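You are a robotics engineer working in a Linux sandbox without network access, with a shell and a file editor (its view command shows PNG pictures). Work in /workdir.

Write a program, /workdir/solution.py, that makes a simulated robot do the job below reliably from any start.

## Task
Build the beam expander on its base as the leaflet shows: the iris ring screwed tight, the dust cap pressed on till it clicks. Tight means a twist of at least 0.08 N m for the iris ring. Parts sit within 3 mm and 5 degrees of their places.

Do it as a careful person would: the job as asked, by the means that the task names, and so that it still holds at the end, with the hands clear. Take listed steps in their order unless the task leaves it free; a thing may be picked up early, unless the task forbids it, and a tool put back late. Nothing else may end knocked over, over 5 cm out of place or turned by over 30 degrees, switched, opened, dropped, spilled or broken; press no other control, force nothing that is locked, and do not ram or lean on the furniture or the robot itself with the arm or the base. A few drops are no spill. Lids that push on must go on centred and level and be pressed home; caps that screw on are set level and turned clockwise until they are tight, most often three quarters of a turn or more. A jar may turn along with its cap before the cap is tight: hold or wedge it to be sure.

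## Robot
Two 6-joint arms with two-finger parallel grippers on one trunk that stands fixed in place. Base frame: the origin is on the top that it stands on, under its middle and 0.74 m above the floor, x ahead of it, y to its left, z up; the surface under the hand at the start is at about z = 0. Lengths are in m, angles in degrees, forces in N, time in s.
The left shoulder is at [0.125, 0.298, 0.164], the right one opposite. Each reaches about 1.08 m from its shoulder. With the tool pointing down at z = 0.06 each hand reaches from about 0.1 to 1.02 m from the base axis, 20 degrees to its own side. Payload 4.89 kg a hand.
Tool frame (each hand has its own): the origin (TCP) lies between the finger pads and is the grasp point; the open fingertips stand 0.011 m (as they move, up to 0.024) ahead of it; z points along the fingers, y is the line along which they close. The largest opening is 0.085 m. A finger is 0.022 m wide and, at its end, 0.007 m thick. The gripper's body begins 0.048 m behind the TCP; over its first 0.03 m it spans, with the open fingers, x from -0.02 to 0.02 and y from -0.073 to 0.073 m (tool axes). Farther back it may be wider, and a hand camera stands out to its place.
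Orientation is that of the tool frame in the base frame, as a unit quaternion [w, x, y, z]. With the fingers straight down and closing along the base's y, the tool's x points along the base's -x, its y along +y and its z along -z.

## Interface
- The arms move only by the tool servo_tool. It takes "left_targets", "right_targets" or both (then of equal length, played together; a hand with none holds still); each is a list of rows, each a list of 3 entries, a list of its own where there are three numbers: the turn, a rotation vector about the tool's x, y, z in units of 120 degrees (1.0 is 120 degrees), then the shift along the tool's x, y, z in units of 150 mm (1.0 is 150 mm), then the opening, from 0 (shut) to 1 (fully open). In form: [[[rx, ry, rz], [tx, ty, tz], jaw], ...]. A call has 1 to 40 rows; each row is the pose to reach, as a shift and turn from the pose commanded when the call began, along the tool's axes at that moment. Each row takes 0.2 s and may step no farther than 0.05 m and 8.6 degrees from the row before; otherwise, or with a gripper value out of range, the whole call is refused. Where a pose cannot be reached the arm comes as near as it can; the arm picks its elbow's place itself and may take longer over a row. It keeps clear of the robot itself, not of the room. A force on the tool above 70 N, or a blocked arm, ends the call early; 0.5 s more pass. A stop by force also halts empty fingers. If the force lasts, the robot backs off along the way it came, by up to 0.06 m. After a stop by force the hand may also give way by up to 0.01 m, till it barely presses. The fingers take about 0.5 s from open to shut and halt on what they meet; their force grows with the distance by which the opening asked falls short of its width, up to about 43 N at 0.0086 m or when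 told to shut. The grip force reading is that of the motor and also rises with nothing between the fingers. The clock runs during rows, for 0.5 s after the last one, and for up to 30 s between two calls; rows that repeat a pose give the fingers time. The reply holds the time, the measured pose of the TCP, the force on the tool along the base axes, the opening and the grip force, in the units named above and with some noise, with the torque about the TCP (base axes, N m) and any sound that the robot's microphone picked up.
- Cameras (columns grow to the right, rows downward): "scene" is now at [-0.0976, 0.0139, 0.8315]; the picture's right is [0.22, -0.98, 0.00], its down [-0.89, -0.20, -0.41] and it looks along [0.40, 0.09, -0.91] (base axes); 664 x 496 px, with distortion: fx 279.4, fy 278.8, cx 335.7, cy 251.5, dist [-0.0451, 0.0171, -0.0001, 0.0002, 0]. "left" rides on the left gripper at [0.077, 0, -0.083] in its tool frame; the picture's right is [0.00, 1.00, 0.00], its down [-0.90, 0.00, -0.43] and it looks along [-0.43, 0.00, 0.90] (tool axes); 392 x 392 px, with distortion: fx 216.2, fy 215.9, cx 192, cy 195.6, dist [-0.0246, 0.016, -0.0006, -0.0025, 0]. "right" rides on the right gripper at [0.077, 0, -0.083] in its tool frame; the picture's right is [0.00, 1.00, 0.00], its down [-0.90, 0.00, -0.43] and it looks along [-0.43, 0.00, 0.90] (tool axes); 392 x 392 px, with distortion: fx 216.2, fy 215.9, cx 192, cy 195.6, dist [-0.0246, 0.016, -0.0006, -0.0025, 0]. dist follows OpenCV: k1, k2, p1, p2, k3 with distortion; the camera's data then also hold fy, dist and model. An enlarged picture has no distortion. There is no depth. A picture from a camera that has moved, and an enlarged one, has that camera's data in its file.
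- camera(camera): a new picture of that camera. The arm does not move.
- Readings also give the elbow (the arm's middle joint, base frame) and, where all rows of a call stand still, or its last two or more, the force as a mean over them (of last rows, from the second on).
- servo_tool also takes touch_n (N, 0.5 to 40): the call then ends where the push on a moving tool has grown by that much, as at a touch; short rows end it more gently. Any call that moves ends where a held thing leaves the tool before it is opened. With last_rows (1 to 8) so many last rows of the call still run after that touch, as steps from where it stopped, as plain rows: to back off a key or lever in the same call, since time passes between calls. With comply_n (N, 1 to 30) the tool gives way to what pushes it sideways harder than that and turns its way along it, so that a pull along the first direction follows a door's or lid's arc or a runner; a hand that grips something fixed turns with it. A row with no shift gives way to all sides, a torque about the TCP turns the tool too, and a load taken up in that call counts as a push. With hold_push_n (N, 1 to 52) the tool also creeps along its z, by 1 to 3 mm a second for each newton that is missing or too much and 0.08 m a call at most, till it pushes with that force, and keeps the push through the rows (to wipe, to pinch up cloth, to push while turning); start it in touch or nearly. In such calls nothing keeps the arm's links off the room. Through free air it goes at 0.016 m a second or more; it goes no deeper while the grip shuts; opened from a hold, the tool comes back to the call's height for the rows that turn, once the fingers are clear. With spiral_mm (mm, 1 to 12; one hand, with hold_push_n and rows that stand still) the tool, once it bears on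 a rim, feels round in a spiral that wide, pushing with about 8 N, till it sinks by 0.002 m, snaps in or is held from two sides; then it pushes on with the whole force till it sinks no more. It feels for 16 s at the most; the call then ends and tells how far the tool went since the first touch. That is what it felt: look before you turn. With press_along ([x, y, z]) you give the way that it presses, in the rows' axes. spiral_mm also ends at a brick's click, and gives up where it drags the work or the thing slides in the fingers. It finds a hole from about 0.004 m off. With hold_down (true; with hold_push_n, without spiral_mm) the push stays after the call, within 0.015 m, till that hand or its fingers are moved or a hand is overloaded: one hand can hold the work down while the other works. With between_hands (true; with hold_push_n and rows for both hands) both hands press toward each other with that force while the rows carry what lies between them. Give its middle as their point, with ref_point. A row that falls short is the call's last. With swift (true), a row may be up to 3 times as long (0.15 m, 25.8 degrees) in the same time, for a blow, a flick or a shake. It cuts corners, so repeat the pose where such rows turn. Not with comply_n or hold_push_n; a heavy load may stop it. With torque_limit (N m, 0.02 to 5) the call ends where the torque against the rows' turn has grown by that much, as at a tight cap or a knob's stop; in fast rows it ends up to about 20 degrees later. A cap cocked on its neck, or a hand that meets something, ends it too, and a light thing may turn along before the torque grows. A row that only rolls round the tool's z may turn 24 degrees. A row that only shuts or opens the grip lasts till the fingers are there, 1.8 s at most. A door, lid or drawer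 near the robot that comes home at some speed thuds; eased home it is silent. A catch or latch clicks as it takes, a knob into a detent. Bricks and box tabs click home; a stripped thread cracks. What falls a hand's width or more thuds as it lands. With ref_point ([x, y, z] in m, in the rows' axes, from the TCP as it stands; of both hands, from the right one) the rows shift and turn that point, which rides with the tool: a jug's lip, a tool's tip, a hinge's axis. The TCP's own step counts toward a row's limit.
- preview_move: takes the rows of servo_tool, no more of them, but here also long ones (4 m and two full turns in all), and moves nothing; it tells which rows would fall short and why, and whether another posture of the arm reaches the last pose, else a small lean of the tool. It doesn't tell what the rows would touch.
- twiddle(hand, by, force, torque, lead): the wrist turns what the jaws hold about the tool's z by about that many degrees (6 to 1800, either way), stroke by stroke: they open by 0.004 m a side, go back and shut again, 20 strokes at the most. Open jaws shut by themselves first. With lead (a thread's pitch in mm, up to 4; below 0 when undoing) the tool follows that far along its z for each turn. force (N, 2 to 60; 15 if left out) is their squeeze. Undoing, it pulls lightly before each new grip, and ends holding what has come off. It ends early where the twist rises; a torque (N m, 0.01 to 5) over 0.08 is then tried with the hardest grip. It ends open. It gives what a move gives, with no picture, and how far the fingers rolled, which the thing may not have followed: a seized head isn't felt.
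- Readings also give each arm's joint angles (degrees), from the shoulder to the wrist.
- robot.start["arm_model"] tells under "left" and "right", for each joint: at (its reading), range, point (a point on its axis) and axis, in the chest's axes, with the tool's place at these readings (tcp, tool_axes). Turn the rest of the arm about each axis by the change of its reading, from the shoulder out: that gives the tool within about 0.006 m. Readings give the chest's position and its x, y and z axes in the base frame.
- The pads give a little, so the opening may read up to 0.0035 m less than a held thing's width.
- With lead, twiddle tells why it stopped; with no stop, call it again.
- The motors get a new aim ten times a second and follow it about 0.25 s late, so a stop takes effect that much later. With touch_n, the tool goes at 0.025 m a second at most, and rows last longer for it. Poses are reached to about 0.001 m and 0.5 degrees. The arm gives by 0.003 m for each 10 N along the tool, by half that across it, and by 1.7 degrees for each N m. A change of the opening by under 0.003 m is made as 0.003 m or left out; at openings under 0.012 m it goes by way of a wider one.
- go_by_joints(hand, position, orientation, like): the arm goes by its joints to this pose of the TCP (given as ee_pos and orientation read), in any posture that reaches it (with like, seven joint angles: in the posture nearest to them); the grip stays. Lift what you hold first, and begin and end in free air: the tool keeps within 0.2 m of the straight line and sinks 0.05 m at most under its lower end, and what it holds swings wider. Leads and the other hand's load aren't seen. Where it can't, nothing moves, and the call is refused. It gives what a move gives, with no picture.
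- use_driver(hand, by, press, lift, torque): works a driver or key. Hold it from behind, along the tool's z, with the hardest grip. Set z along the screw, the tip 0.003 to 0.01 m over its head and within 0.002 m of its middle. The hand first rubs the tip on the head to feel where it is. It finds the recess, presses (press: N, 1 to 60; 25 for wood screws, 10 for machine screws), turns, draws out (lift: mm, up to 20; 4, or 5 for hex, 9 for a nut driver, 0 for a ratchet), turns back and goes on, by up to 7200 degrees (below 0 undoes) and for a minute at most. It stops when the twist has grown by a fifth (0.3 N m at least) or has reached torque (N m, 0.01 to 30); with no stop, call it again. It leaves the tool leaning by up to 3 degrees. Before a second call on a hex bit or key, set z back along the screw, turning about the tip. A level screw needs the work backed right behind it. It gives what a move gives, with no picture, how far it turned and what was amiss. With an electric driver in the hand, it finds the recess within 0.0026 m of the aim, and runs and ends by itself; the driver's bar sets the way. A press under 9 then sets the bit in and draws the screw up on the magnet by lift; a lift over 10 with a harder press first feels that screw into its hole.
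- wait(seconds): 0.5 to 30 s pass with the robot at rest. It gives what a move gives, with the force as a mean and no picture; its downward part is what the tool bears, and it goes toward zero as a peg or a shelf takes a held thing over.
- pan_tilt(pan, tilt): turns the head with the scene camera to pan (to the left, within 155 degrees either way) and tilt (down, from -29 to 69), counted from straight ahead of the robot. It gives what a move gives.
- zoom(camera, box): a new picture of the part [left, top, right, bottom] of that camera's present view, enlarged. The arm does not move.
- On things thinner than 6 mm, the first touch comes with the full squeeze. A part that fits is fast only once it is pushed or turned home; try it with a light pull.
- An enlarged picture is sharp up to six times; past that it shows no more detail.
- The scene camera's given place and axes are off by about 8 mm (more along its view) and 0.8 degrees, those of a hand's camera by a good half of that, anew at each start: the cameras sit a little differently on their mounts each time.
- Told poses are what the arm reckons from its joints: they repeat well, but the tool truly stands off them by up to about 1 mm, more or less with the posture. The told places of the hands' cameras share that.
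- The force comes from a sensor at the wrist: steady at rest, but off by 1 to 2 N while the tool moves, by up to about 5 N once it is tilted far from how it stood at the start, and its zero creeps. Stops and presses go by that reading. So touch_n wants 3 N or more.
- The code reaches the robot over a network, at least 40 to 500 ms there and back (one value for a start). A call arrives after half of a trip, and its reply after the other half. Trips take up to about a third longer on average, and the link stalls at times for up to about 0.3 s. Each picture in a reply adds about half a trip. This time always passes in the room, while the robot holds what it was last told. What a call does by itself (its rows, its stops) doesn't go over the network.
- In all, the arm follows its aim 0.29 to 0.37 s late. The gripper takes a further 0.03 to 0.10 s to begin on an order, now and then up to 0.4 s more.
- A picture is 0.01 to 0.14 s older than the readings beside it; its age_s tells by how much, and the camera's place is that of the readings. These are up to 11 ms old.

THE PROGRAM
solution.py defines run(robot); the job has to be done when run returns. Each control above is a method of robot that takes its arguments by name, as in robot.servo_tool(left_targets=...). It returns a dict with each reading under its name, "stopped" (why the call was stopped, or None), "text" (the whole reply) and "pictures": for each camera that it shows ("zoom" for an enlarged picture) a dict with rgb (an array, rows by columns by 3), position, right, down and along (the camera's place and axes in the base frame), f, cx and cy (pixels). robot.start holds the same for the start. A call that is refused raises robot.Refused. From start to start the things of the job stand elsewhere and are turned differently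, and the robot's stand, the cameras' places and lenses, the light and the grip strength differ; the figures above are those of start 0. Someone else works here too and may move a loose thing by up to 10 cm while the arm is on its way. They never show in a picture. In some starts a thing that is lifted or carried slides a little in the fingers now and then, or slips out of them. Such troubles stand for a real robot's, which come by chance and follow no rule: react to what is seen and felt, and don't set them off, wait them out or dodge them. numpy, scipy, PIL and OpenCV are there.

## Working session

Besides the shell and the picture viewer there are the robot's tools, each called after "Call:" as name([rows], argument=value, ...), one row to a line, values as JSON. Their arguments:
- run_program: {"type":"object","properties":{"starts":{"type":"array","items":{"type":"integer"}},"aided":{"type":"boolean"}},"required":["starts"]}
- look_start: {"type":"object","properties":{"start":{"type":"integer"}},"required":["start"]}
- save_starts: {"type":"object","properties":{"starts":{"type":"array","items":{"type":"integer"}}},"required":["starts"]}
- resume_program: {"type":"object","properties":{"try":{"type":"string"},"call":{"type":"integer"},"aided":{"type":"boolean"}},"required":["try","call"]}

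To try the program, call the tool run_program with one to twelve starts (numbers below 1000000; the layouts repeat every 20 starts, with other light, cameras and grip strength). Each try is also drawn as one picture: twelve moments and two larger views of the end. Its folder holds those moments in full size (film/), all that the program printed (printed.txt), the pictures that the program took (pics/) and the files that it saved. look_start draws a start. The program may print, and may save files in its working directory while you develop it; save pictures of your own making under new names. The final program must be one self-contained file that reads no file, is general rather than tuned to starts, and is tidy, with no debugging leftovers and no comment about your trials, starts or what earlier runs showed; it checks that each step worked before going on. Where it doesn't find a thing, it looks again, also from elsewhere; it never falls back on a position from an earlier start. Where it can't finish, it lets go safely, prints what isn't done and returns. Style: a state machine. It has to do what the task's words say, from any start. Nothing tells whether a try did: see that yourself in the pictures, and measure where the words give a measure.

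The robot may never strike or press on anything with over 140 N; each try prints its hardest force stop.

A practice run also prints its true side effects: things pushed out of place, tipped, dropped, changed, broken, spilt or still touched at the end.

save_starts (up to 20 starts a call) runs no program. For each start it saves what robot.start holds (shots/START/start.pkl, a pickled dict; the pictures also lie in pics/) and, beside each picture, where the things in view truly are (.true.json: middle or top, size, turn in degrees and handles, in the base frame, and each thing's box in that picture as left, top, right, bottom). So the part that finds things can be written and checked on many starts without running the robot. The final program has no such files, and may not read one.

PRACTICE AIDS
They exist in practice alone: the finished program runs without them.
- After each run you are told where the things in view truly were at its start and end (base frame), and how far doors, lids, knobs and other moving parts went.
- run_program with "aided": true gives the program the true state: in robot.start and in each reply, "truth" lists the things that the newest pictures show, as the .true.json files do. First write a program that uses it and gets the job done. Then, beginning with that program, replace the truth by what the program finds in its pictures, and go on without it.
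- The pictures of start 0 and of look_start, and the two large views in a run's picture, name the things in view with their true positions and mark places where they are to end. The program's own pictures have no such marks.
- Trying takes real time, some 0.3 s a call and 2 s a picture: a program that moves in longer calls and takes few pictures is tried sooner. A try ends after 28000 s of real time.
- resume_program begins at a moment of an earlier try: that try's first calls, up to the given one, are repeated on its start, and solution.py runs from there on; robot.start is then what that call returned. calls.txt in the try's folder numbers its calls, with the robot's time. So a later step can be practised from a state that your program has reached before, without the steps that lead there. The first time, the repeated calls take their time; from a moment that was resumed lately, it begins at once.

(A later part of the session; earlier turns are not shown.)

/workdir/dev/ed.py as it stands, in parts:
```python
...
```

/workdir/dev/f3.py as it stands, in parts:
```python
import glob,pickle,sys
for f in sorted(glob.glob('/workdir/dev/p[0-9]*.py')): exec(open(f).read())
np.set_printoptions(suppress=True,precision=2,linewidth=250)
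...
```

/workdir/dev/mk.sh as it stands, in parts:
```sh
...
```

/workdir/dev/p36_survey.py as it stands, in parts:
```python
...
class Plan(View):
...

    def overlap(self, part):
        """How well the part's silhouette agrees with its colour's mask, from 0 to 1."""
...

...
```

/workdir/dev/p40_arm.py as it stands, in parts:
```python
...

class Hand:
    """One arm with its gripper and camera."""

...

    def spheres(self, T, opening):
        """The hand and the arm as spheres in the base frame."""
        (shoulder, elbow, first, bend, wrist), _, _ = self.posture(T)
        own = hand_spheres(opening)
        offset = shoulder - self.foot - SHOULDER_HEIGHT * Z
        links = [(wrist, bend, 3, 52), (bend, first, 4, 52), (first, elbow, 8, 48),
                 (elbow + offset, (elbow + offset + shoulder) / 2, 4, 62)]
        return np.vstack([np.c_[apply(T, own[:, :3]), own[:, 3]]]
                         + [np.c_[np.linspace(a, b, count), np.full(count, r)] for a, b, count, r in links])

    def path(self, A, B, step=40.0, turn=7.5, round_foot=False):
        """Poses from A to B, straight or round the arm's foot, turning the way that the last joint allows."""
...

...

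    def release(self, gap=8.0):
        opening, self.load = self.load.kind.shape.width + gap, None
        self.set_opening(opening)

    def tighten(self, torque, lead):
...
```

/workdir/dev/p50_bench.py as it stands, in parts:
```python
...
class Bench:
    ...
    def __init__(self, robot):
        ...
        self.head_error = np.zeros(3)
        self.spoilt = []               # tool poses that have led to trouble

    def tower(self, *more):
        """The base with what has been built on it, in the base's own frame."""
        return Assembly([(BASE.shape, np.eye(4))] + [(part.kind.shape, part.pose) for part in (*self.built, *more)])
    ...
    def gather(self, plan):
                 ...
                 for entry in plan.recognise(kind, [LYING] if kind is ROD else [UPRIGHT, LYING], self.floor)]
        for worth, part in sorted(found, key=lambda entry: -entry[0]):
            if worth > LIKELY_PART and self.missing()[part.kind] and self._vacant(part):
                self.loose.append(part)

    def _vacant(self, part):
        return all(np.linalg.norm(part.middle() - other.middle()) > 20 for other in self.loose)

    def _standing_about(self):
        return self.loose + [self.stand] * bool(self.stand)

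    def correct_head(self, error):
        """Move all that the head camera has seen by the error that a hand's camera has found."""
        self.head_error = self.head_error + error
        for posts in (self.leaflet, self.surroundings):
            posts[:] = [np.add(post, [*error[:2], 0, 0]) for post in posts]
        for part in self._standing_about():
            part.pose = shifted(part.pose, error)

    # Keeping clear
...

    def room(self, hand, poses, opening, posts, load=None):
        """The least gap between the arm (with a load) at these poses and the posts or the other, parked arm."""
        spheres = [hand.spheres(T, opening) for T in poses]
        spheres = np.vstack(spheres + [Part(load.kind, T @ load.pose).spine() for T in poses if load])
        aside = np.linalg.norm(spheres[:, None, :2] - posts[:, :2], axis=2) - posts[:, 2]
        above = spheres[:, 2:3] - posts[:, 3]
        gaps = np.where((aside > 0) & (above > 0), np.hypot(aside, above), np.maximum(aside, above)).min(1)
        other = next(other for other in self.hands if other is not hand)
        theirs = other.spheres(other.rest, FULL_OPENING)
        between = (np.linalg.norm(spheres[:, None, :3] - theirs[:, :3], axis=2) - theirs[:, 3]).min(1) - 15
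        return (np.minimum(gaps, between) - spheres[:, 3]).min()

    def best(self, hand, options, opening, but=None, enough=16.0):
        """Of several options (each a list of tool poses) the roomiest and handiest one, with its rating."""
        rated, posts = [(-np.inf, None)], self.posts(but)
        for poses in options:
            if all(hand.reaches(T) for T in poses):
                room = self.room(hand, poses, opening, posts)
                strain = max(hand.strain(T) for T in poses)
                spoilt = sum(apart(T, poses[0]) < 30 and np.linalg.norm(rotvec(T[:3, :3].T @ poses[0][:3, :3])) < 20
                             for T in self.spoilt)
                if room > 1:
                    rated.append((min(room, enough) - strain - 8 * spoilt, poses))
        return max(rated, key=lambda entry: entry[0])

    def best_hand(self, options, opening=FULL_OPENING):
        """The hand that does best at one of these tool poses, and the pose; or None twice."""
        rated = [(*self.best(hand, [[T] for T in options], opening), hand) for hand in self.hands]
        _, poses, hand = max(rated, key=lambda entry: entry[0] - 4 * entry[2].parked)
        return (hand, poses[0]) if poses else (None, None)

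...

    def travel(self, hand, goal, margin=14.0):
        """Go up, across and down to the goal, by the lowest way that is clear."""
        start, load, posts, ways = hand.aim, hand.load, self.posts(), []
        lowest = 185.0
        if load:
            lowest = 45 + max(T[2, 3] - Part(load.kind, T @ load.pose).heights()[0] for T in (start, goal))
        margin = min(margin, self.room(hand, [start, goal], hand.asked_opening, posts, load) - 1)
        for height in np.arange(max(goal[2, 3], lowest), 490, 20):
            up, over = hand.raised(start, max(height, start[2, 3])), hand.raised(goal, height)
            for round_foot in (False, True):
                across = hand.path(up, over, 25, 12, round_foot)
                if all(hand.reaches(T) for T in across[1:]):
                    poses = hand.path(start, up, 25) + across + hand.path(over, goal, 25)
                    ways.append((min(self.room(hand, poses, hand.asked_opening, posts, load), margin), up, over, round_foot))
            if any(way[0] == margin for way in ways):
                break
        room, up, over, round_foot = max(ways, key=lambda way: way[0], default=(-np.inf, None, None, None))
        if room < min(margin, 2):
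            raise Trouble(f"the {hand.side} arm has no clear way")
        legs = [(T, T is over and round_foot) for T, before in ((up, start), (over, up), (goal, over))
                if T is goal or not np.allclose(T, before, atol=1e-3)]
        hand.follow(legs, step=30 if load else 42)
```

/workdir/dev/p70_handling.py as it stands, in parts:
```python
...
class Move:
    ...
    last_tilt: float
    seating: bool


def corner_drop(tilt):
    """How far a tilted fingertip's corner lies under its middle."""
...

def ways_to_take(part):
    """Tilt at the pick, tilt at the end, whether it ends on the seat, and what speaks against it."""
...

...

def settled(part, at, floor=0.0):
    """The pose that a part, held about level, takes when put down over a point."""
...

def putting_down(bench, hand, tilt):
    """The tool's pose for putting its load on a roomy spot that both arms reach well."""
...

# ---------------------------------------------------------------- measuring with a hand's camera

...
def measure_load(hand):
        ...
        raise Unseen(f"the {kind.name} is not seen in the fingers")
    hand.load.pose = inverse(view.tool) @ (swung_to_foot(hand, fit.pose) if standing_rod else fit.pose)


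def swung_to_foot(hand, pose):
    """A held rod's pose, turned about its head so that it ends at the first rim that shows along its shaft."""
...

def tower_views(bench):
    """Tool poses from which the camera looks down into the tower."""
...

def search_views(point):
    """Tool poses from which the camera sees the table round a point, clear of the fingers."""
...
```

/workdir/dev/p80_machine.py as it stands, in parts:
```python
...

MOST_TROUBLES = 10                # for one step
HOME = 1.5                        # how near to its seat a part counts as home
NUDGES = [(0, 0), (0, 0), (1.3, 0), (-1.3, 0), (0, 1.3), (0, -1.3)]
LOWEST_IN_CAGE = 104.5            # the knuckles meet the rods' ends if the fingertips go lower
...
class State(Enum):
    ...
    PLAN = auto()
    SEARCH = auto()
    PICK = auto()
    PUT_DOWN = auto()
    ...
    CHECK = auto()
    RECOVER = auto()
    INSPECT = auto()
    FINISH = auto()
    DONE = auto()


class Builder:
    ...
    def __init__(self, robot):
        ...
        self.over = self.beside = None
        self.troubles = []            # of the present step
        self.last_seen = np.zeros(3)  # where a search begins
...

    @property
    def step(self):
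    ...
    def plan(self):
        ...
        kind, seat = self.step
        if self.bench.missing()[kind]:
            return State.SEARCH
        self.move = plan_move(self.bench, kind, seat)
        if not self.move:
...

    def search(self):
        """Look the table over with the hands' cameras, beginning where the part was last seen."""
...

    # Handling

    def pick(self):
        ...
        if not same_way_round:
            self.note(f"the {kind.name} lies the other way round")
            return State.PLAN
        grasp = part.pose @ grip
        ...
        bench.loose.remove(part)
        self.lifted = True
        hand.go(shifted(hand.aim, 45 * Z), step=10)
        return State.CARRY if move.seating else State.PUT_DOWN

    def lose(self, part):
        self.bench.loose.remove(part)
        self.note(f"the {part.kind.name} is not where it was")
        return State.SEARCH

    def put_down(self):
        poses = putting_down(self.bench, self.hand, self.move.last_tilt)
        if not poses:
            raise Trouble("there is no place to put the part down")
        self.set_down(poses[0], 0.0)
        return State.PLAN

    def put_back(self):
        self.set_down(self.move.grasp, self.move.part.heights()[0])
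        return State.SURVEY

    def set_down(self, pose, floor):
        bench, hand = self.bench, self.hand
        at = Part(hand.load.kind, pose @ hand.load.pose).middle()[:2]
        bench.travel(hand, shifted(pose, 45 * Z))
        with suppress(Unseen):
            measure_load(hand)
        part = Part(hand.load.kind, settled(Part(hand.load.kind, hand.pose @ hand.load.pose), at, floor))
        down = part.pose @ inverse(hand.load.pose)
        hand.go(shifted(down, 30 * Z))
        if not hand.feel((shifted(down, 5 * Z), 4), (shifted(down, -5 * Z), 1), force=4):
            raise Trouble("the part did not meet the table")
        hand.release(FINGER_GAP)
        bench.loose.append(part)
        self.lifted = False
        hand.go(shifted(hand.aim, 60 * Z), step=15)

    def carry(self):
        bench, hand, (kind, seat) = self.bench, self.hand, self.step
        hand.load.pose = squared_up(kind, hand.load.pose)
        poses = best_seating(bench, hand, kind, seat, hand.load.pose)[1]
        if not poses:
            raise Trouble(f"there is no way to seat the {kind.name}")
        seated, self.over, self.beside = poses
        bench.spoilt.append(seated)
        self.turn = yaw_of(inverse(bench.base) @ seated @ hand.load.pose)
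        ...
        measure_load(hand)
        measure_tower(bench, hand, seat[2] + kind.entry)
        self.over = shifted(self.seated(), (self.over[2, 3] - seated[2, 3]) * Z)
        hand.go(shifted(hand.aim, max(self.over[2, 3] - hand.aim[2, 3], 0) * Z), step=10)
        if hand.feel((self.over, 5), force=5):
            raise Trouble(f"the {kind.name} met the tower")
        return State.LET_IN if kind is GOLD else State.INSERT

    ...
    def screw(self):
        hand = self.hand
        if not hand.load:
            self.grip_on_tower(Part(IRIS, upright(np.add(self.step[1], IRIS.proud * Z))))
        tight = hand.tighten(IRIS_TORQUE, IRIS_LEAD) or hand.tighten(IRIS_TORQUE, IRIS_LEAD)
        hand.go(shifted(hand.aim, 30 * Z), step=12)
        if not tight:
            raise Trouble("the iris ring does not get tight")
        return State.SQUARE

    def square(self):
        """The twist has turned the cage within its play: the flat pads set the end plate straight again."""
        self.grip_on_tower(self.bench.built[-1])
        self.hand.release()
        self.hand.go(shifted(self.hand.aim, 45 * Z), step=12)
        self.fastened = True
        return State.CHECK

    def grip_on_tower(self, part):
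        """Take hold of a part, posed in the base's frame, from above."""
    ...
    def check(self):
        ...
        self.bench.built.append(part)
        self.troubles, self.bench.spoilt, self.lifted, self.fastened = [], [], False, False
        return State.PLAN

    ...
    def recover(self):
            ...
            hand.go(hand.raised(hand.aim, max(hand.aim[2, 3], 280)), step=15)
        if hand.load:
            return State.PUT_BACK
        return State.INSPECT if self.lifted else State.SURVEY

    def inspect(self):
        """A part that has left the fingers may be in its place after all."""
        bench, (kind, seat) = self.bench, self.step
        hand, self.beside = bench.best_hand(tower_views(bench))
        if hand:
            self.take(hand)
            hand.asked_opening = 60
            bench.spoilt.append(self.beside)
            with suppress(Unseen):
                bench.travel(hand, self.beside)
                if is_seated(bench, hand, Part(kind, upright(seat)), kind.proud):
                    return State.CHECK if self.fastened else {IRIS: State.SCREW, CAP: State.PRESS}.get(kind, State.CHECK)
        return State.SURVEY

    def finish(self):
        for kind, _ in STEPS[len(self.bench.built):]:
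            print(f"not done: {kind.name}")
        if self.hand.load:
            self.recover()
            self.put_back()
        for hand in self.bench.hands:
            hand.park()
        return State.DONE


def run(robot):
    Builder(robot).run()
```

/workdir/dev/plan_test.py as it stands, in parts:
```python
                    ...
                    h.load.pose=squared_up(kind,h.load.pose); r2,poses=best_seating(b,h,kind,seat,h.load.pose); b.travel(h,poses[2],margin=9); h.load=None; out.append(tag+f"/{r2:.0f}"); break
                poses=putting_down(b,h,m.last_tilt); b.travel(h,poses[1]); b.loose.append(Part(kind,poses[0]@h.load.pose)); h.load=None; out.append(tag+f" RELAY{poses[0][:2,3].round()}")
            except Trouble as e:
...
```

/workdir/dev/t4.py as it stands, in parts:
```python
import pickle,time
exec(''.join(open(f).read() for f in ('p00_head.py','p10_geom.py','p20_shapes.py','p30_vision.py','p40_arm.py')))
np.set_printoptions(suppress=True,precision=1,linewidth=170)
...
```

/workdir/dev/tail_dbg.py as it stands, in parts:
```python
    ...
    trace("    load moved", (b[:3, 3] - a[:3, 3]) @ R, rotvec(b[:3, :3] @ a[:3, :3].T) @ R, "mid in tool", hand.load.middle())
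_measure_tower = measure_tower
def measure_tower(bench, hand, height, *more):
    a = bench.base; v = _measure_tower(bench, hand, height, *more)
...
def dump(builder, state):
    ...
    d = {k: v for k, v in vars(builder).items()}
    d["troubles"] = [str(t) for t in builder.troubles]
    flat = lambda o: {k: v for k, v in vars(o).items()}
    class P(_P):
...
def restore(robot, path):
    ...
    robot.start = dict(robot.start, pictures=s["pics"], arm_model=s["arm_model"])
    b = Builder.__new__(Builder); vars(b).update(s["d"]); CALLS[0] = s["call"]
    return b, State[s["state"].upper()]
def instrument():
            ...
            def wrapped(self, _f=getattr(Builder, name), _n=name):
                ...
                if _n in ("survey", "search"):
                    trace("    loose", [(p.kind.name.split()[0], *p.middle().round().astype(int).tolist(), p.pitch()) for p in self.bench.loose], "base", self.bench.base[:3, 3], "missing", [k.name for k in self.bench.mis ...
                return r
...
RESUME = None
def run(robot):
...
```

```bash
cd /workdir/dev; mkdir -p old/v33; cp p[0-9]*.py tail_dbg.py old/v33/
cat > /tmp/e1.py <<'EOF'
import sys; sys.path.insert(0,'/workdir/dev')
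from ed import *
import os; os.chdir('/workdir/dev')
# ---- arm
between('p40_arm.py','    def spheres(self, T, opening):','    def path(self','''    def spheres(self, T, opening):
        """The hand, the wrist with the forearm, and the upper arm, each as spheres in the base frame."""
        (shoulder, elbow, first, bend, wrist), _, _ = self.posture(T)
        own = hand_spheres(opening)
        top = elbow + shoulder - self.foot - SHOULDER_HEIGHT * Z
        links = [(wrist, bend, 3, 52), (bend, first, 4, 52), (first, elbow, 8, 48), (top, (top + shoulder) / 2, 5, 62)]
        links = [np.c_[np.linspace(a, b, count), np.full(count, r)] for a, b, count, r in links]
        return np.c_[apply(T, own[:, :3]), own[:, 3]], np.vstack(links[:-1]), links[-1]

''')
sub('p40_arm.py','''class Hand:
''','''def gap_between(spheres, others):
    return (np.linalg.norm(spheres[:, None, :3] - others[:, :3], axis=2) - spheres[:, 3:] - others[:, 3]).min()


class Hand:
''')
sub('p40_arm.py','''    def release(self, gap=8.0):
        opening, self.load = self.load.kind.shape.width + gap, None
        self.set_opening(opening)
''','''    def grip_by_feel(self, part):
        """Shut step by step on a part whose pose is only roughly known, and take it as the load."""
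        shape, opening = part.kind.shape, self.asked_opening
        while self.opening < self.asked_opening + 2.5 and self.asked_opening > 0:
            self.set_opening(max(self.asked_opening - 3.5, 0))
        if not 3 < self.opening < 1.5 * shape.width + 3:
            self.set_opening(opening)
            raise Trouble(f"the fingers did not get the {part.kind.name}")
        self.load = Part(part.kind, inverse(self.pose) @ part.pose)

    def release(self, gap=8.0):
        self.load = None
        self.set_opening(self.opening + 1 + gap)
''')
# ---- bench
between('p50_bench.py','    def room(self, hand','    def best_hand(','''    def room(self, hand, poses, opening, posts, load=None):
        """The least gap from the arm (with a load) at these poses to the posts, to the other arm and to itself."""
        arms = [hand.spheres(T, opening) for T in poses]
        spheres = np.vstack([*map(np.vstack, arms), *(Part(load.kind, T @ load.pose).spine() for T in poses if load)])
        aside = np.linalg.norm(spheres[:, None, :2] - posts[:, :2], axis=2) - posts[:, 2]
        above = spheres[:, 2:3] - posts[:, 3]
        gaps = np.where((aside > 0) & (above > 0), np.hypot(aside, above), np.maximum(aside, above)).min(1)
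        other = next(other for other in self.hands if other is not hand)
        return min((gaps - spheres[:, 3]).min(),
                   gap_between(spheres, np.vstack(other.spheres(other.rest, FULL_OPENING))) - 15,
                   *(gap_between(own, upper_arm) - 26 for own, _, upper_arm in arms))

    def rated(self, hand, options, opening, but=None, enough=16.0):
        """The options (each a list of tool poses) that can be had, with a rating: the roomiest and handiest first."""
        rated, posts = [], self.posts(but)
        for poses in options:
            if all(hand.reaches(T) for T in poses):
                room = self.room(hand, poses, opening, posts)
                strain = max(hand.strain(T) for T in poses)
                spoilt = sum(apart(T, poses[0]) < 30 and np.linalg.norm(rotvec(T[:3, :3].T @ poses[0][:3, :3])) < 20
                             for T in self.spoilt)
                if room > 1:
                    rated.append((min(room, enough) - strain - 8 * spoilt, poses))
        return sorted(rated, key=lambda entry: -entry[0])

    def best(self, hand, options, opening, but=None):
        return next(iter(self.rated(hand, options, opening, but)), (-np.inf, None))

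''')
between('p50_bench.py','    def travel(self',None,'''    def travel(self, hand, goal, margin=14.0):
        """Go up, across and down to the goal, by the lowest way that is clear."""
        start, load, posts, ways = hand.aim, hand.load, self.posts(), []

        def room(poses):
            return self.room(hand, poses, hand.asked_opening, posts, load)

        lowest = 185.0
        if load:
            lowest = 45 + max(T[2, 3] - Part(load.kind, T @ load.pose).heights()[0] for T in (start, goal))
        at_ends = min(margin, room([start, goal]) - 1)
        for height in np.arange(max(goal[2, 3], lowest), 490, 20):
            up, over = hand.raised(start, max(height, start[2, 3])), hand.raised(goal, height)
            up_and_down = room(hand.path(start, up, 25) + hand.path(over, goal, 25))
            for round_foot in (False, True):
                poses = hand.path(up, over, 25, 12, round_foot)
                across = room(poses) if all(hand.reaches(T) for T in poses[1:]) else -np.inf
                if min(across, up_and_down) >= min(at_ends, 2):
                    ways.append((min(across - margin, up_and_down - at_ends, 0), height, up, over, round_foot))
            if any(way[0] == 0 for way in ways):
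                break
        if not ways:
            raise Trouble(f"the {hand.side} arm has no clear way")
        _, _, up, over, round_foot = max(ways, key=lambda way: way[0] - way[1] / 100)
        legs = [(T, T is over and round_foot) for T, before in ((up, start), (over, up), (goal, over))
                if T is goal or not np.allclose(T, before, atol=1e-3)]
        hand.follow(legs, step=30 if load else 42)
''')
sub('p50_bench.py','''        self.spoilt = []               # tool poses that have led to trouble
''','''        self.spoilt = []               # tool poses that have led to trouble
        self.doubted = []              # parts that a close look did not bear out
        self.strays = []               # of the last plan: (kind, patch) for what may be a missing part
''')
between('p50_bench.py','        for worth, part in sorted(found','    def _standing_about','''        for worth, part in sorted(found, key=lambda entry: -entry[0]):
            if worth > LIKELY_PART and self.missing()[part.kind] and self._vacant(part) and self._lies_flat(part):
                self.loose.append(part)
        plan.exclude([post for post in self.posts() if post[2] < 100])
        self.strays = [(kind, patch) for kind in self.missing() for patch in plan.patches(kind)]

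    def _vacant(self, part):
        return all(np.linalg.norm(part.middle() - other.middle()) > 20 for other in self.loose)

    def _lies_flat(self, part):
        if part.kind is ROD:
            spine, posts = part.spine(), self.posts()
            if (np.linalg.norm(spine[:, None, :2] - posts[:, :2], axis=2) < posts[:, 2] - 2).any():
                return False
        return not any(other.pitch() % 180 == part.pitch() % 180 and np.linalg.norm(other.middle() - part.middle()) < 12
                       for other in self.doubted)

''')
sub('p36_survey.py','''    def overlap(self, part):''','''    def patches(self, kind):
        """Patches on the free table that have a part's colour and about its size, each as its points."""
        mask = cv2.morphologyEx((self.masks[kind.colour] & self.free).astype(np.uint8), cv2.MORPH_OPEN, np.ones((4, 4)))
        _, labels, stats, _ = cv2.connectedComponentsWithStats(mask)
        shares = stats[:, cv2.CC_STAT_AREA] / PLAN_SCALE ** 2 / kind.shape.width / max(kind.shape.width, kind.shape.height)
        return [self.at_height(np.argwhere(labels == k)[:, ::-1], 12) for k in np.flatnonzero((shares > 0.2) & (shares < 1.8))]

    def overlap(self, part):''')
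# ---- handling
between('p70_handling.py','def ways_to_take(part):','def settled(','''def ways_onward(part):
    """Tilt at the pick, tilt at the end, whether it ends on the seat, and what speaks against it."""
    if part.pitch() == UPRIGHT:
        return [(tilt, tilt, True, tilt / 15) for tilt in part.kind.tilts]
    return [(-35, 55, True, 0)] if part.kind is ROD else [(*tilts, False, 0) for tilts in TURNING_TILTS]


def ways_aside(part):
    """Likewise, for moving a part to where it is handier."""
    return [(tilt, tilt, False, 8 + abs(tilt) / 15) for tilt in SHIFTING_TILTS if not part.is_standing_rod()]


def best_move(bench, part, seat, ways):
    """The best move of a part in one of these ways, with its rating."""
    kind, rated = part.kind, [(-np.inf, None)]
    for tilt, last_tilt, seating, cost in ways:
        for hand in bench.hands:
            options = [[G, viewpoint(part, G), hand.raised(G, 220)]
                       for G in grasps(part, tilt, last_tilt, seating) if hand.reaches(G)]
            rating, poses = bench.best(hand, options, kind.shape.width + FINGER_GAP, part)
            if poses and seating:
                held = squared_up(kind, inverse(poses[0]) @ part.pose)
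                rating = min(rating, best_seating(bench, hand, kind, seat, held)[0] + 4)
            if np.isfinite(rating):
                rated.append((rating - cost - 3 * hand.parked, Move(hand, part, *poses[:2], last_tilt, seating)))
    return max(rated, key=lambda entry: entry[0])


def plan_move(bench, kind, seat):
    """The best way to get a loose part of this kind nearer to its seat, or None."""
    return max((best_move(bench, part, seat, ways_onward(part) + ways_aside(part))
                for part in bench.loose if part.kind is kind), key=lambda entry: entry[0])[1]


def plan_rescue(bench, kind, patch):
    """A way to take a part that shows only as a patch: across its narrowest width, as low as there is room."""
    middle, spans = patch.mean(0), []
    for yaw in range(0, 360, 10):
        along, across, _ = ((patch - middle) @ rot(Z, yaw)).T
        for aside in np.array([0, -0.2, 0.2]) * np.ptp(along):
            ends = across[abs(along - aside) < 14] if (abs(along - aside) < 14).any() else across
            spans.append((np.ptp(ends), yaw, middle + rot(Z, yaw) @ (aside, (ends.min() + ends.max()) / 2, 0)))
    width = min(span[0] for span in spans)
    opening = min(width + 24, FULL_OPENING)
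    for floor in (0, 12, 26):
        rated = []
        for hand in bench.hands:
            options = [facing((*at[:2], floor + 1.5 + corner_drop(tilt)), fingertip(width) * Z, yaw, tilt)
                       for span, yaw, at in spans if span < 1.15 * width + 3 for tilt in (0, 20, -20)]
            options = [[G, shifted(G, 60 * Z), hand.raised(G, 220)] for G in options
                       if hand.reaches(G) and bench.room(hand, [G], width, bench.posts()) > 1]
            rated += [(rating - abs(tool_tilt(poses[0])) / 10 - 3 * hand.parked, hand, poses)
                      for rating, poses in bench.rated(hand, options, opening)]
        rating, hand, poses = max(rated, key=lambda entry: entry[0], default=(-np.inf, None, None))
        if rating > -6:
            part = Part(kind, kind.resting(middle, tool_yaw(poses[0]), LYING if kind is ROD else UPRIGHT, floor))
            return Move(hand, part, *poses[:2], tool_tilt(poses[0]), False), opening
    raise Trouble(f"there is no way to take the fallen {kind.name}")


''')
between('p70_handling.py','def putting_down(','# ---------------------------------------------------------------- measuring','''def putting_down(bench, hand, tilt, seat):
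    """The tool's pose for putting its load on a roomy spot, in a way that lets the next move go on from there."""
    load, posts = hand.load, bench.posts()
    spots = np.mgrid[180:460:15, -300:301:15].reshape(2, -1).T
    room = (np.linalg.norm(spots[:, None] - posts[:, :2], axis=2) - posts[:, 2] - np.minimum(posts[:, 3], 150) / 3).min(1)
    reach = np.min([np.linalg.norm(spots - other.foot[:2], axis=1) for other in bench.hands], 0)
    worth = np.minimum(room, 80) - np.linalg.norm(spots - hand.pose[:2, 3], axis=1) / 30 - np.maximum(350 - reach, 0)
    options = []
    for _ in range(8):
        at = spots[worth.argmax()]
        worth[np.linalg.norm(spots - at, axis=1) < 40] = -np.inf
        for yaw in range(0, 360, 20):
            down = settled(Part(load.kind, pointing_down((0, 0, 0), yaw, tilt) @ load.pose), at) @ inverse(load.pose)
            if bench.room(hand, [down], load.kind.shape.width, posts, load) > 8:
                options.append([down, shifted(down, 45 * Z)])
    best = (-np.inf, None)
    for rating, (down, _) in bench.rated(hand, options, load.kind.shape.width + FINGER_GAP, enough=30):
        if min(rating / 2, 10) <= best[0]:
            break
        part = Part(load.kind, down @ load.pose)
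        onward = max(best_move(bench, part, seat, ways_onward(part))[0], -50)
        best = max(best, (min(rating / 2, onward), down), key=lambda entry: entry[0])
    return best[1]


''')
sub('p70_handling.py','''    hand.load.pose = inverse(view.tool) @ (swung_to_foot(hand, fit.pose) if standing_rod else fit.pose)
''','''    hand.load.pose = inverse(view.tool) @ fit.pose
''')
between('p70_handling.py','def swung_to_foot(','def measure_tower(','''def measure_foot(hand):
    """Turn a held rod's pose about its head, so that it ends at the first rim that shows along its shaft.

    The hand rises between the pictures: the rim keeps its place in them, and what lies behind it does not.
    """
    swings, profiles = np.arange(-11, 11, 0.1), []
    for rise in (0, 14, 14):
        if rise:
            hand.go(shifted(hand.aim, rise * Z), step=10)
        view = hand.look((hand.pose @ hand.load.pose)[:3, 3], 16)
        pose = view.tool @ hand.load.pose
        near = unit((view.camera[:3, 3] - pose[:3, 3]) * [1, 1, 0])
        rim = np.array([rot(Z, turn) @ near for turn in range(-60, 61, 10)])
        feet = pose[:3, 3] + np.outer(swings, near)
        inner, outer = (view.sample(LIFTED_SHADOWS[view.rgb], view.project(feet[:, None] + radius * rim + 0.9 * Z)).mean(1)
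                        for radius in (2.7, 3.3))
        profiles.append(ndimage.gaussian_filter1d(np.linalg.norm(outer - inner, axis=1), 1))
    steps = np.median(profiles, 0)
    peaks = find_peaks(steps, prominence=max(6, steps.max() / 5))[0]
    if len(peaks):
        head = apply(pose, ROD.shape.height * Z)
        hand.load.pose = inverse(view.tool) @ turned(pose, turn_onto(pose[:3, 2], head - feet[peaks[0]]), head)


''')
between('p70_handling.py','def tower_views(','def search_views(','''def tower_views(bench, part):
    """Tool poses from which the camera looks aslant at a part of the tower, between the open fingers."""
    top = apply(bench.base, part.pose[:3, 3] + part.kind.shape.height * Z)
    spot = (-10, 0, max(bench.tower().height - top[2], 0) + 55)
    return [facing(top, spot, yaw_of(bench.base) + turn) for turn in range(0, 360, 30)]


''')
EOF
python3 /tmp/e1.py; grep -n "spheres(" p*.py
```

```text
p40_arm.py:23:def hand_spheres(opening):
p40_arm.py:121:    def spheres(self, T, opening):
p40_arm.py:124:        own = hand_spheres(opening)
p50_bench.py:150:        arms = [hand.spheres(T, opening) for T in poses]
p50_bench.py:157:                   gap_between(spheres, np.vstack(other.spheres(other.rest, FULL_OPENING))) - 15,
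```

```bash
cd /workdir/dev; cat > /tmp/e2.py <<'EOF'
import sys; sys.path.insert(0,'/workdir/dev')
from ed import *
import os; os.chdir('/workdir/dev')
sub('p50_bench.py',"plan.exclude([post for post in self.posts() if post[2] < 100])","plan.exclude([post for post in self.posts() if post[3] < 300])")
sub('p50_bench.py',"def rated(self, hand, options, opening, but=None, enough=16.0):","def rated(self, hand, options, opening, but=None, load=None, enough=16.0):")
sub('p50_bench.py',"room = self.room(hand, poses, opening, posts)\n","room = self.room(hand, poses, opening, posts, load)\n")
between('p70_handling.py',"            if bench.room(hand, [down], load.kind","# ---------------------------------------------------------------- measuring",'''            options.append([down, shifted(down, 45 * Z)])
    best = (-np.inf, None)
    for rating, (down, _) in bench.rated(hand, options, load.kind.shape.width + FINGER_GAP, load=load, enough=45):
        if min(rating / 4, 8) <= best[0]:
            break
        part = Part(load.kind, down @ load.pose)
        onward = max(best_move(bench, part, seat, ways_onward(part))[0], -50)
        best = max(best, (min(rating / 4, onward), down), key=lambda entry: entry[0])
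    return best[1]


''')
sub('p70_handling.py','''    seating: bool

''','''    seating: bool
    retried: bool = False

''')
f='p80_machine.py'
sub(f,'MOST_TROUBLES = 10                # for one step','MOST_ATTEMPTS = 30                # plans and recoveries in one step')
sub(f,'NUDGES = [(0, 0), (0, 0), (1.3, 0), (-1.3, 0), (0, 1.3), (0, -1.3)]','NUDGES = [(0, 0), (0, 0), (1.4, 0), (-1.4, 0), (0, 1.4), (0, -1.4), (2.8, 0), (-2.8, 0)]')
sub(f,'''    SEARCH = auto()
''','''    INSPECT = auto()
    SEARCH = auto()
    RESCUE = auto()
''')
sub(f,'''    RECOVER = auto()
    INSPECT = auto()
''','''    RECOVER = auto()
''')
between(f,"        self.troubles = []            # of the present step","    @property",'''        self.attempts = 0             # in the present step
        self.last_seen = np.zeros(3)  # where a search begins
        self.rescues = []             # where the fingers have gone for a stray patch
        self.lifted = False           # whether the step's part has been taken up
        self.fastened = False         # whether it has been screwed tight or has clicked

    def run(self, state=State.SURVEY):
        while state is not State.DONE:
            self.attempts += state in (State.PLAN, State.RECOVER)
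            if self.attempts > MOST_ATTEMPTS:
                state = State.FINISH
            try:
                state = getattr(self, state.name.lower())()
            except (Trouble, self.robot.Refused) as trouble:
                print(trouble)
                state = State.DONE if state is State.FINISH else State.RECOVER

''')
sub(f,'''        if self.bench.missing()[kind]:
            return State.SEARCH
''','''        if self.bench.missing()[kind]:
            return State.INSPECT if self.lifted else State.SEARCH
''')
between(f,"    def search(self):","    # Handling",'''    def inspect(self):
        """A part that has left the fingers may be in its place after all: see that from two sides."""
        bench, (kind, seat) = self.bench, self.step
        part = Part(kind, upright(seat))
        views = tower_views(bench, part)
        for _ in range(2):
            hand, self.beside = bench.best_hand(views)
            if not hand:
                return State.SEARCH
            self.go_to_look(hand, self.beside)
            if not is_seated(bench, hand, part, kind.proud):
                return State.SEARCH
            views = [T for T in views if apart(T @ CAMERA_MOUNT, self.beside @ CAMERA_MOUNT) > 80]
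        return State.CHECK if self.fastened else {IRIS: State.SCREW, CAP: State.PRESS}.get(kind, State.CHECK)

    def search(self):
        """Look the table over with the hands' cameras, beginning with the likeliest places."""
        bench, kind = self.bench, self.step[0]
        grid = [np.array([x, y, 0.0]) for x in (130, 330, 530) for y in range(-500, 501, 200)]
        grid.sort(key=lambda point: np.linalg.norm(point - self.last_seen))
        for point in [patch.mean(0) for patch in self.strays()] + [self.last_seen] + grid:
            self.look_over(point)
            if not bench.missing()[kind]:
                return State.PLAN
            if self.strays():
                return State.RESCUE
        raise Trouble(f"the {kind.name} is nowhere to be seen")

    def look_over(self, point):
        hand, pose = self.bench.best_hand(search_views(point * [1, 1, 0]))
        if hand:
            self.go_to_look(hand, pose)
            self.bench.gather(self.bench.hand_plan(hand, point * [1, 1, 0]))

    def go_to_look(self, hand, pose):
        self.take(hand)
        hand.asked_opening = FULL_OPENING
        self.bench.spoilt.append(pose)
        self.bench.travel(hand, pose)

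    def strays(self):
        """The patches that may be the step's part and have not been tried too often, the nearest first."""
        patches = [patch for kind, patch in self.bench.strays if kind is self.step[0]
                   and sum(np.linalg.norm(patch.mean(0) - point) < 25 for point in self.rescues) < 3]
        return sorted(patches, key=lambda patch: np.linalg.norm(patch.mean(0) - self.last_seen))

''')
sub(f,'''            self.note(f"the {kind.name} lies the other way round")
''','''            print(f"the {kind.name} lies the other way round")
''')
between(f,"    def lose(self, part):","    def carry(self):",'''    def lose(self, part):
        print(f"the {part.kind.name} is not where it was")
        self.bench.loose.remove(part)
        self.bench.doubted.append(part)
        return State.SEARCH

    def rescue(self):
        """A fallen part that leans on something is taken by its outline, and moved to a clear spot."""
        bench, kind = self.bench, self.step[0]
        self.last_seen = self.strays()[0].mean(0)
        self.look_over(self.last_seen)
        if not self.strays():
            return State.PLAN
        self.rescues.append(self.strays()[0].mean(0))
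        self.move, opening = plan_rescue(bench, kind, self.strays()[0])
        hand, grasp = self.move.hand, self.move.grasp
        self.take(hand)
        bench.spoilt.append(grasp)
        hand.asked_opening = opening
        bench.travel(hand, self.move.viewpoint)
        if hand.feel((shifted(grasp, 35 * Z), 5), (grasp, 2), force=4):
            hand.go(shifted(hand.aim, 2 * Z))
        hand.grip_by_feel(self.move.part)
        self.move.grasp, bench.doubted = hand.aim, []
        return self.lift()

    def lift(self):
        self.lifted = True
        self.hand.go(shifted(self.hand.aim, 45 * Z), step=10)
        return State.CARRY if self.move.seating else State.PUT_DOWN

    def put_down(self):
        hand, kind = self.hand, self.step[0]
        pose = putting_down(self.bench, hand, self.move.last_tilt, self.step[1])
        if pose is None:
            raise Trouble(f"there is no place to put the {kind.name} down")
        at = Part(kind, pose @ hand.load.pose).middle()[:2]
        self.bench.travel(hand, shifted(pose, 45 * Z))
        with suppress(Unseen):
            measure_load(hand)
        self.set_down(settled(Part(kind, hand.pose @ hand.load.pose), at) @ inverse(hand.load.pose))
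        return State.PLAN

    def put_back(self):
        self.bench.travel(self.hand, shifted(self.move.grasp, 45 * Z))
        self.set_down(self.move.grasp)
        return State.SURVEY

    def set_down(self, pose):
        hand, part = self.hand, Part(self.hand.load.kind, pose @ self.hand.load.pose)
        hand.go(shifted(pose, 35 * Z))
        touched = hand.feel((shifted(pose, 5 * Z), 3), (shifted(pose, -5 * Z), 1), force=4)
        if not touched or part.is_standing_rod() and hand.pose[2, 3] > pose[2, 3] + 16:
            raise Trouble(f"the {part.kind.name} would not stay there")
        hand.release(FINGER_GAP)
        self.bench.loose.append(part)
        hand.go(shifted(hand.aim, 60 * Z), step=15)

''')
sub(f,'''        self.lifted = True
        hand.go(shifted(hand.aim, 45 * Z), step=10)
        return State.CARRY if move.seating else State.PUT_DOWN

    def lose''','''        return self.lift()

    def lose''')
sub(f,'''        measure_tower(bench, hand, seat[2] + kind.entry)
        self.over = shifted(self.seated(), (self.over[2, 3] - seated[2, 3]) * Z)
        hand.go(shifted(hand.aim, max(self.over[2, 3] - hand.aim[2, 3], 0) * Z), step=10)
''','''        measure_tower(bench, hand, seat[2] + kind.entry)
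        if kind is ROD:
            measure_foot(hand)
        self.over = shifted(self.seated(), (self.over[2, 3] - seated[2, 3]) * Z)
        hand.go(shifted(hand.aim, max(self.over[2, 3] - hand.aim[2, 3], 0) * Z), step=10)
''')
sub(f,'''        self.troubles, self.bench.spoilt, self.lifted, self.fastened = [], [], False, False
''','''        self.attempts, self.lifted, self.fastened = 0, False, False
        self.rescues, self.bench.spoilt, self.bench.doubted = [], [], []
''')
between(f,"        if hand.load:\n            return State.PUT_BACK","def run(robot):",'''        if not hand.load:
            return State.SURVEY
        self.move.retried = not self.move.retried
        return State.PUT_BACK if not self.move.retried else State.CARRY if self.move.seating else State.PUT_DOWN

    def finish(self):
        for kind, _ in STEPS[len(self.bench.built):]:
            print(f"not done: {kind.name}")
        if self.hand.load:
            self.recover()
            self.put_back()
        for hand in self.bench.hands:
            hand.park()
        return State.DONE


''')
sub('tail_dbg.py','''    d["troubles"] = [str(t) for t in builder.troubles]
''','')
sub('tail_dbg.py','''_measure_tower = measure_tower''','''_measure_foot = measure_foot
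def measure_foot(hand):
    a = hand.load.pose; _measure_foot(hand); trace("    foot moved", hand.load.pose[:3, 3] - a[:3, 3])
_is_seated = is_seated
def is_seated(bench, hand, part, proud=0.0):
    r = _is_seated(bench, hand, part, proud); f = LOG[-1]["view"].__dict__.get("fits", {})
    trace("    seated", r, {k: round(v[0].score, 2) for k, v in f.items()}); return r
_measure_tower = measure_tower''')
sub('tail_dbg.py','''"missing", [k.name for k in self.bench.missing()])''','''"missing", [k.name for k in self.bench.missing()], "strays", [(k.name.split()[0], *p.mean(0)[:2].round().astype(int).tolist(), len(p)) for k, p in self.bench.strays])
                if _n == "rescue" and r is State.PUT_DOWN:
                    m = self.move; trace("    rescued", m.hand.side, m.grasp[:3, 3], "yaw", round(tool_yaw(m.grasp)), "tilt", round(tool_tilt(m.grasp)), "w", m.hand.opening)''')
sub('tail_dbg.py','''    b = Builder.__new__(Builder); vars(b).update(s["d"]); CALLS[0] = s["call"]
''','''    b = Builder.__new__(Builder); vars(b).update(dict(attempts=0, rescues=[]), **s["d"]); CALLS[0] = s["call"]
    for k in ("doubted", "strays"): vars(b.bench).setdefault(k, [])
''')
EOF
python3 /tmp/e2.py; ./mk.sh; sed -i 's/poses=putting_down(b,h,m.last_tilt); b.travel(h,poses\[1\])/poses=[putting_down(b,h,m.last_tilt,seat)]; b.travel(h,shifted(poses[0],45*Z))/' plan_test.py; (python3 plan_test.py 0 1 2 3 4 5 6 7 8 9 > /tmp/pt_a.txt 2>&1 &) ; python3 plan_test.py 10 11 12 13 14 15 16 17 18 19 > /tmp/pt_b.txt 2>&1; sleep 20; cat /tmp/pt_a.txt /tmp/pt_b.txt | cut -c1-330
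```

```text
0 gree:l0/75/16 shor:l0/23/16 cage:l0/19/16 cage:l0/17/15 cage:l0/19/15 cage:l0/74/7 red :l43/35/15 gold:l0/57/16 long:r0/22/15 blue:r0/70/15 purp:r0/82/15 shor:r0/29/15 silv:l0/53/16 iris:l0/37/16 dust:l0/67/16 18s
1 gree:r0/26/16 shor:r0/25/16 cage:r0/18/16 cage:r0/18/15 cage:r0/18/15 cage:r0/74/8 red :r43/20/16 gold:l0/53/16 long:l0/21/16 blue:l0/25/16 purp:l0/48/16 shor:l0/66/16 silv:r0/67/15 iris:r0/19/16 dust:r0/52/16 18s
2 gree:l0/38/16 shor:l0/61/16 cage:l0/17/16 cage:l0/18/15 cage:l0/18/15 cage:l0/74/8 red :l43/28/14 gold:l0/59/15 long:l0/60/15 blue:l0/52/15 purp:l0/20/15 shor:l0/11/15 silv:l0/28/15 iris:l0/70/16 dust:l0/66/16 19s
3 gree:r0/21/16 shor:r0/52/16 cage:r0/18/16 cage:r0/19/15 cage:r0/18/16 cage:r15/75/9 red :r43/23/16 gold:r0/24/16 long:r0/27/16 blue:l0/77/16 purp:l0/72/16 shor:l0/17/16 silv:l0/25/16 iris:l0/20/16 dust:l0/44/16 15s
4 gree:r35/24 RELAY[ 459. -300.] gree:r0/82/16 shor:r0/56/16 cage:r0/18/16 cage:r0/18/15 cage:r0/18/15 cage:r0/74/8 red :r43/23/16 gold:l0/31/15 long:l0/17/15 blue:l0/28/15 purp:l0/31/15 shor:l0/7/15 silv:l0/21/15 iris:l0/15/16 dust:l0/18/16 15s
5 gree:l0/51/16 shor:l0/47/16 cage:l0/18/16 cage:l0/18/15 cage:l0/18/15 cage:l0/74/8 red :l43/52/16 gold:l0/24/15 long:r0/82/15 blue:r0/52/15 purp:r0/19/15 shor:r0/37/15 silv:r0/65/15 iris:r0/48/16 dust:r0/21/16 14s
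6 - shor:r0/57/16 cage:r0/18/16 cage:r0/18/16 cage:r0/18/15 cage:r0/74/7 red :r43/17/15 gold:l0/18/16 long:r0/31/16 blue:r0/32/16 purp:r0/20/16 shor:r35/15 RELAY[184.  98.] shor:r0/34/16 silv:l0/23/16 iris:l0/68/16 dust:l0/39/16 18s
7 gree:r0/35/16 shor:r0/47/16 cage:r0/17/16 cage:r0/18/16 cage:r0/18/15 cage:r0/74/7 red :r43/43/16 - long:r0/33/16 blue:r20/19 RELAY[203.  93.] blue:r0/35/16 purp:r0/43/16 shor:r0/15/16 silv:r0/55/16 iris:l0/38/16 dust:l0/18/16 19s
8 gree:l0/37/16 shor:l0/63/16 cage:l0/19/16 cage:l0/18/15 cage:l0/18/15 cage:l0/74/8 red :l43/71/16 gold:l0/24/15 long:l0/23/15 blue:l0/31/15 purp:l0/15/15 shor:r0/69/15 silv:r0/45/15 iris:r0/52/16 dust:r0/23/16 14s
9 gree:r0/52/16 shor:r0/35/16 cage:r0/18/16 cage:r0/18/16 cage:r0/18/15 cage:r0/74/7 red :r43/31/16 gold:r0/19/16 long:r0/36/16 blue:r0/83/16 purp:r0/31/16 shor:r0/21/16 silv:r0/31/16 iris:l0/58/16 dust:l0/20/16 18s
10 gree:r0/37/16 shor:r0/23/16 cage:r0/18/16 cage:r0/18/15 cage:r0/66/15 cage:r0/74/8 red :r43/18/16 gold:r0/35/15 long:r0/35/15 blue:r20/51 RELAY[ 459. -300.] blue:r0/77/15 purp:r0/82/15 shor:r0/15/15 silv:r0/27/15 iris:r0/37/16 dust:r0/63/16 15s
11 gree:r0/76/16 shor:r0/33/16 cage:r0/18/16 cage:r0/18/16 cage:r0/18/15 cage:r0/60/8 red :l43/70/15 gold:l0/19/15 long:l0/64/15 blue:l0/25/15 purp:l0/38/15 shor:l0/34/15 silv:l0/25/15 iris:r35/42 RELAY[307. -39.] iris:r0/37/16 dust:r0/67/16 20s
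12 gree:l0/60/16 shor:l0/16/16 cage:l0/18/16 cage:l0/17/16 cage:l0/18/15 cage:l15/75/9 red :l43/47/16 gold:l0/18/16 long:l0/48/16 blue:l0/76/16 purp:l0/77/16 shor:l0/20/16 silv:l0/19/16 iris:l0/76/16 dust:l0/69/16 15s
13 gree:r0/33/16 shor:r0/19/16 cage:r0/17/16 cage:r0/37/16 cage:r0/18/15 cage:r0/74/7 red :r43/21/16 gold:r0/17/16 long:r0/42/16 blue:l0/59/16 purp:l0/64/16 shor:r0/44/16 silv:r0/65/16 iris:r0/83/16 dust:r0/21/16 18s
14 gree:r0/37/16 shor:r0/28/16 cage:r0/18/16 cage:r0/17/16 cage:r0/68/15 cage:r0/74/7 red :r43/31/16 gold:r0/23/16 long:r0/25/16 blue:r0/28/16 purp:r0/77/16 shor:r0/25/16 silv:r0/48/16 iris:l0/45/16 dust:l0/60/16 15s
15 gree:r0/56/16 shor:r0/42/16 cage:r0/18/16 cage:r0/18/15 cage:r0/18/16 cage:r0/62/7 red :r43/37/16 gold:r0/21/16 long:r20/68 RELAY[289. -42.] long:r0/48/16 blue:r0/44/16 purp:r0/53/16 shor:r0/75/16 silv:r0/61/16 iris:r0/83/16 dust:r0/83/16 19s
16 gree:r0/57/16 shor:r0/33/16 cage:r0/18/16 cage:r0/19/15 cage:r0/18/16 cage:r0/74/7 red :l43/17/16 gold:l0/41/15 long:l0/27/15 blue:l0/63/15 purp:l0/78/15 shor:l0/21/15 silv:l0/22/15 iris:l0/53/16 dust:l0/77/16 14s
17 gree:l20/21 RELAY[214. 116.] gree:l0/64/16 shor:l0/36/16 cage:l0/18/16 cage:l0/17/16 cage:l0/18/15 cage:l0/74/7 red :l43/19/15 gold:l0/31/16 long:l0/34/16 blue:l0/65/16 purp:l0/53/16 shor:l0/20/16 silv:r0/28/15 iris:r0/61/16 dust:r0/21/16 20s
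18 gree:r0/36/16 shor:r0/36/16 cage:r0/17/16 cage:r0/36/15 cage:r0/18/16 cage:r0/74/7 red :r43/20/16 gold:r0/51/16 long:r0/14/16 blue:l0/66/16 purp:l0/76/16 shor:l0/29/16 silv:r0/64/16 iris:r0/83/16 dust:r35/13 RELAY[ 308. -162.] dust:r0/82/16 20s
19 gree:l0/41/16 shor:l0/30/16 cage:l0/18/16 cage:l0/18/15 cage:l0/19/15 cage:l0/74/8 red :l43/26/16 gold:r0/39/15 long:r0/49/15 blue:r0/28/15 purp:r0/31/15 shor:r0/76/15 silv:r0/26/15 iris:r0/49/16 dust:r0/7/16 14s
```

```bash
cd /workdir/dev; cat >> tail_dbg.py <<'EOF'
STOP_AT = [99]
_plan = Builder.plan
Builder.plan = lambda self: State.DONE if len(self.bench.built) >= STOP_AT[0] else _plan(self)
EOF
tail -8 ../runs/033_start25/calls.txt | cut -c1-150; sed -n '224,229p' ../runs/033_start25/calls.txt | cut -c1-150
cat > r.py <<'EOF'
RESUME = "/workdir/runs/033_start25/state226.pkl"
STOP_AT[0] = 6
def prepare(b, state):
    print(state, len(b.bench.built)); return state
EOF
./mk.sh r.py
cat > tr.sh <<'EOF'
#!/bin/bash
# tr.sh RUN [from line]: short trace
grep -v "feel False\|tower moved\|load moved\|servo_tool | stopped in row.*touch\|servo_tool | stopped in row.*push\|servo_tool | heard: t[ai]" /workdir/runs/$1/trace.txt | tail -n +${2:-1} | cut -c1-${3:-250}
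EOF
chmod +x tr.sh
```

```text
235 472.7 s zoom
236 472.9 s zoom
237 473.2 s zoom
238 473.6 s zoom
239 473.9 s zoom
240 474.1 s zoom
241 474.4 s zoom
242 474.7 s zoom
224 454.7 s servo_tool
225 456.1 s servo_tool
226 458.2 s servo_tool
227 467.2 s servo_tool
228 469.8 s servo_tool
229 471.0 s pan_tilt
```

Call:
resume_program(try="runs/033_start25", call=226, aided=true)

```text
start 25: the program ran to its end; ended at 615 s after 69 calls; force stops 0; side effects: none; picture: runs/035_start25/film.png
truly, at the start (base frame, m): fibre port base middle [0.338, -0.043, 0.027], turned -87.0 degrees; cage rod middle [0.387, 0.212, 0.067], turned -119.0 degrees; cage rod middle [0.371, 0.182, 0.067], turned -119.0 degrees; cage rod middle [0.355, 0.152, 0.067], turned -119.0 degrees; cage rod middle [0.338, 0.122, 0.067], turned -119.0 degrees; green lens cell middle [0.265, -0.3, 0.007], turned 10.0 degrees; short lens tube middle [0.158, 0.236, 0.008], turned 18.0 degrees; red cage plate middle [0.313, 0.353, 0.006], turned 162.0 degrees; gold waveplate cell middle [0.151, -0.108, 0.007], turned -114.0 degrees; long lens tube middle [0.489, -0.349, 0.015], turned 8.0 degrees; blue cage plate middle [0.288, -0.201, 0.006], turned -120.0 degrees; purple lens cell middle [0.233, -0.077, 0.007], turned -30.0 degrees; short lens tube middle [0.392, -0.239, 0.008], turned 33.0 degrees; silver end plate middle [0.167, 0.15, 0.01], turned 114.0 degrees; iris ring middle [0.431, -0.147, 0.011], turned 147.0 degrees; dust cap middle [0.437, 0.037, 0.007], turned 73.0 degrees
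truly, at the end (base frame, m): fibre port base middle [0.338, -0.043, 0.027], turned -87.0 degrees; cage rod middle [0.354, -0.057, 0.089], turned 153.0 degrees; cage rod middle [0.353, -0.027, 0.089], turned 108.0 degrees; cage rod middle [0.323, -0.029, 0.089], turned -163.0 degrees; cage rod middle [0.324, -0.059, 0.089], turned 123.0 degrees; green lens cell middle [0.338, -0.043, 0.056], turned 28.0 degrees; short lens tube middle [0.158, 0.236, 0.008], turned 18.0 degrees; red cage plate middle [0.313, 0.353, 0.006], turned 162.0 degrees; gold waveplate cell middle [0.151, -0.108, 0.007], turned -114.0 degrees; long lens tube middle [0.489, -0.349, 0.015], turned 8.0 degrees; blue cage plate middle [0.288, -0.201, 0.006], turned -120.0 degrees; purple lens cell middle [0.233, -0.077, 0.007], turned -30.0 degrees; short lens tube middle [0.338, -0.043, 0.062], turned 51.0 degrees; silver end plate middle [0.167, 0.15, 0.01], turned 114.0 degrees; dust cap middle [0.437, 0.037, 0.007], turned 73.0 degrees; expander leaflet middle [0.611, 0.008, 0.133], turned -93.0 degrees
State.SURVEY 5
calls 295 looks 11 MB 403 cpu 16
```

```bash
cd /workdir/dev; ./tr.sh 035_start25
```

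```text
[226 t458] SURVEY 5 cage rod left
[242 t472]     loose [('blue', 289, -203, 6, 0), ('dust', 440, 40, 6, 0), ('red', 309, 361, 6, 0), ('iris', 435, -148, 11, 0), ('gold', 147, -111, 7, 0), ('short', 151, 238, 8, 0), ('long', 496, -353, 15, 0), ('silver', 162, 151, 10, 0), ('purple', 2
[242 t472] PLAN 5 cage rod left
[242 t472] SEARCH 5 cage rod left
[246 t502]     loose [('blue', 289, -203, 6, 0), ('dust', 440, 40, 6, 0), ('red', 309, 361, 6, 0), ('iris', 435, -148, 11, 0), ('gold', 147, -111, 7, 0), ('short', 151, 238, 8, 0), ('long', 496, -353, 15, 0), ('silver', 162, 151, 10, 0), ('purple', 2
[246 t502] RESCUE 5 cage rod left
[260 t529]     rescued left [408.61  83.29  25.83] yaw -30 tilt 0 w 5.6
[260 t529] PUT_DOWN 5 cage rod left
[264 t537]     feel True to goal [-0.31  0.34 12.46] F [-0.1  0.2  1.6]
[266 t541] PLAN 5 cage rod left
[266 t541]     move right [450. 300.   3.] pitch 90 yaw 0 tilt -35 55 seat cpu 0.1
[266 t541] PICK 5 cage rod left
[278 t575] CARRY 5 cage rod right
[287 t591]     foot moved [ 1.34 -0.01  1.87]
[289 t595] INSERT 5 cage rod right
[291 t607]     feel True to goal [ 0.16 -0.15  3.08] F [0.6 1.4 2. ]
[293 t612] CHECK 5 cage rod right
[295 t614]     seated True {'ROD': 0.92}
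[295 t614] PLAN 6 red cage plate right
```

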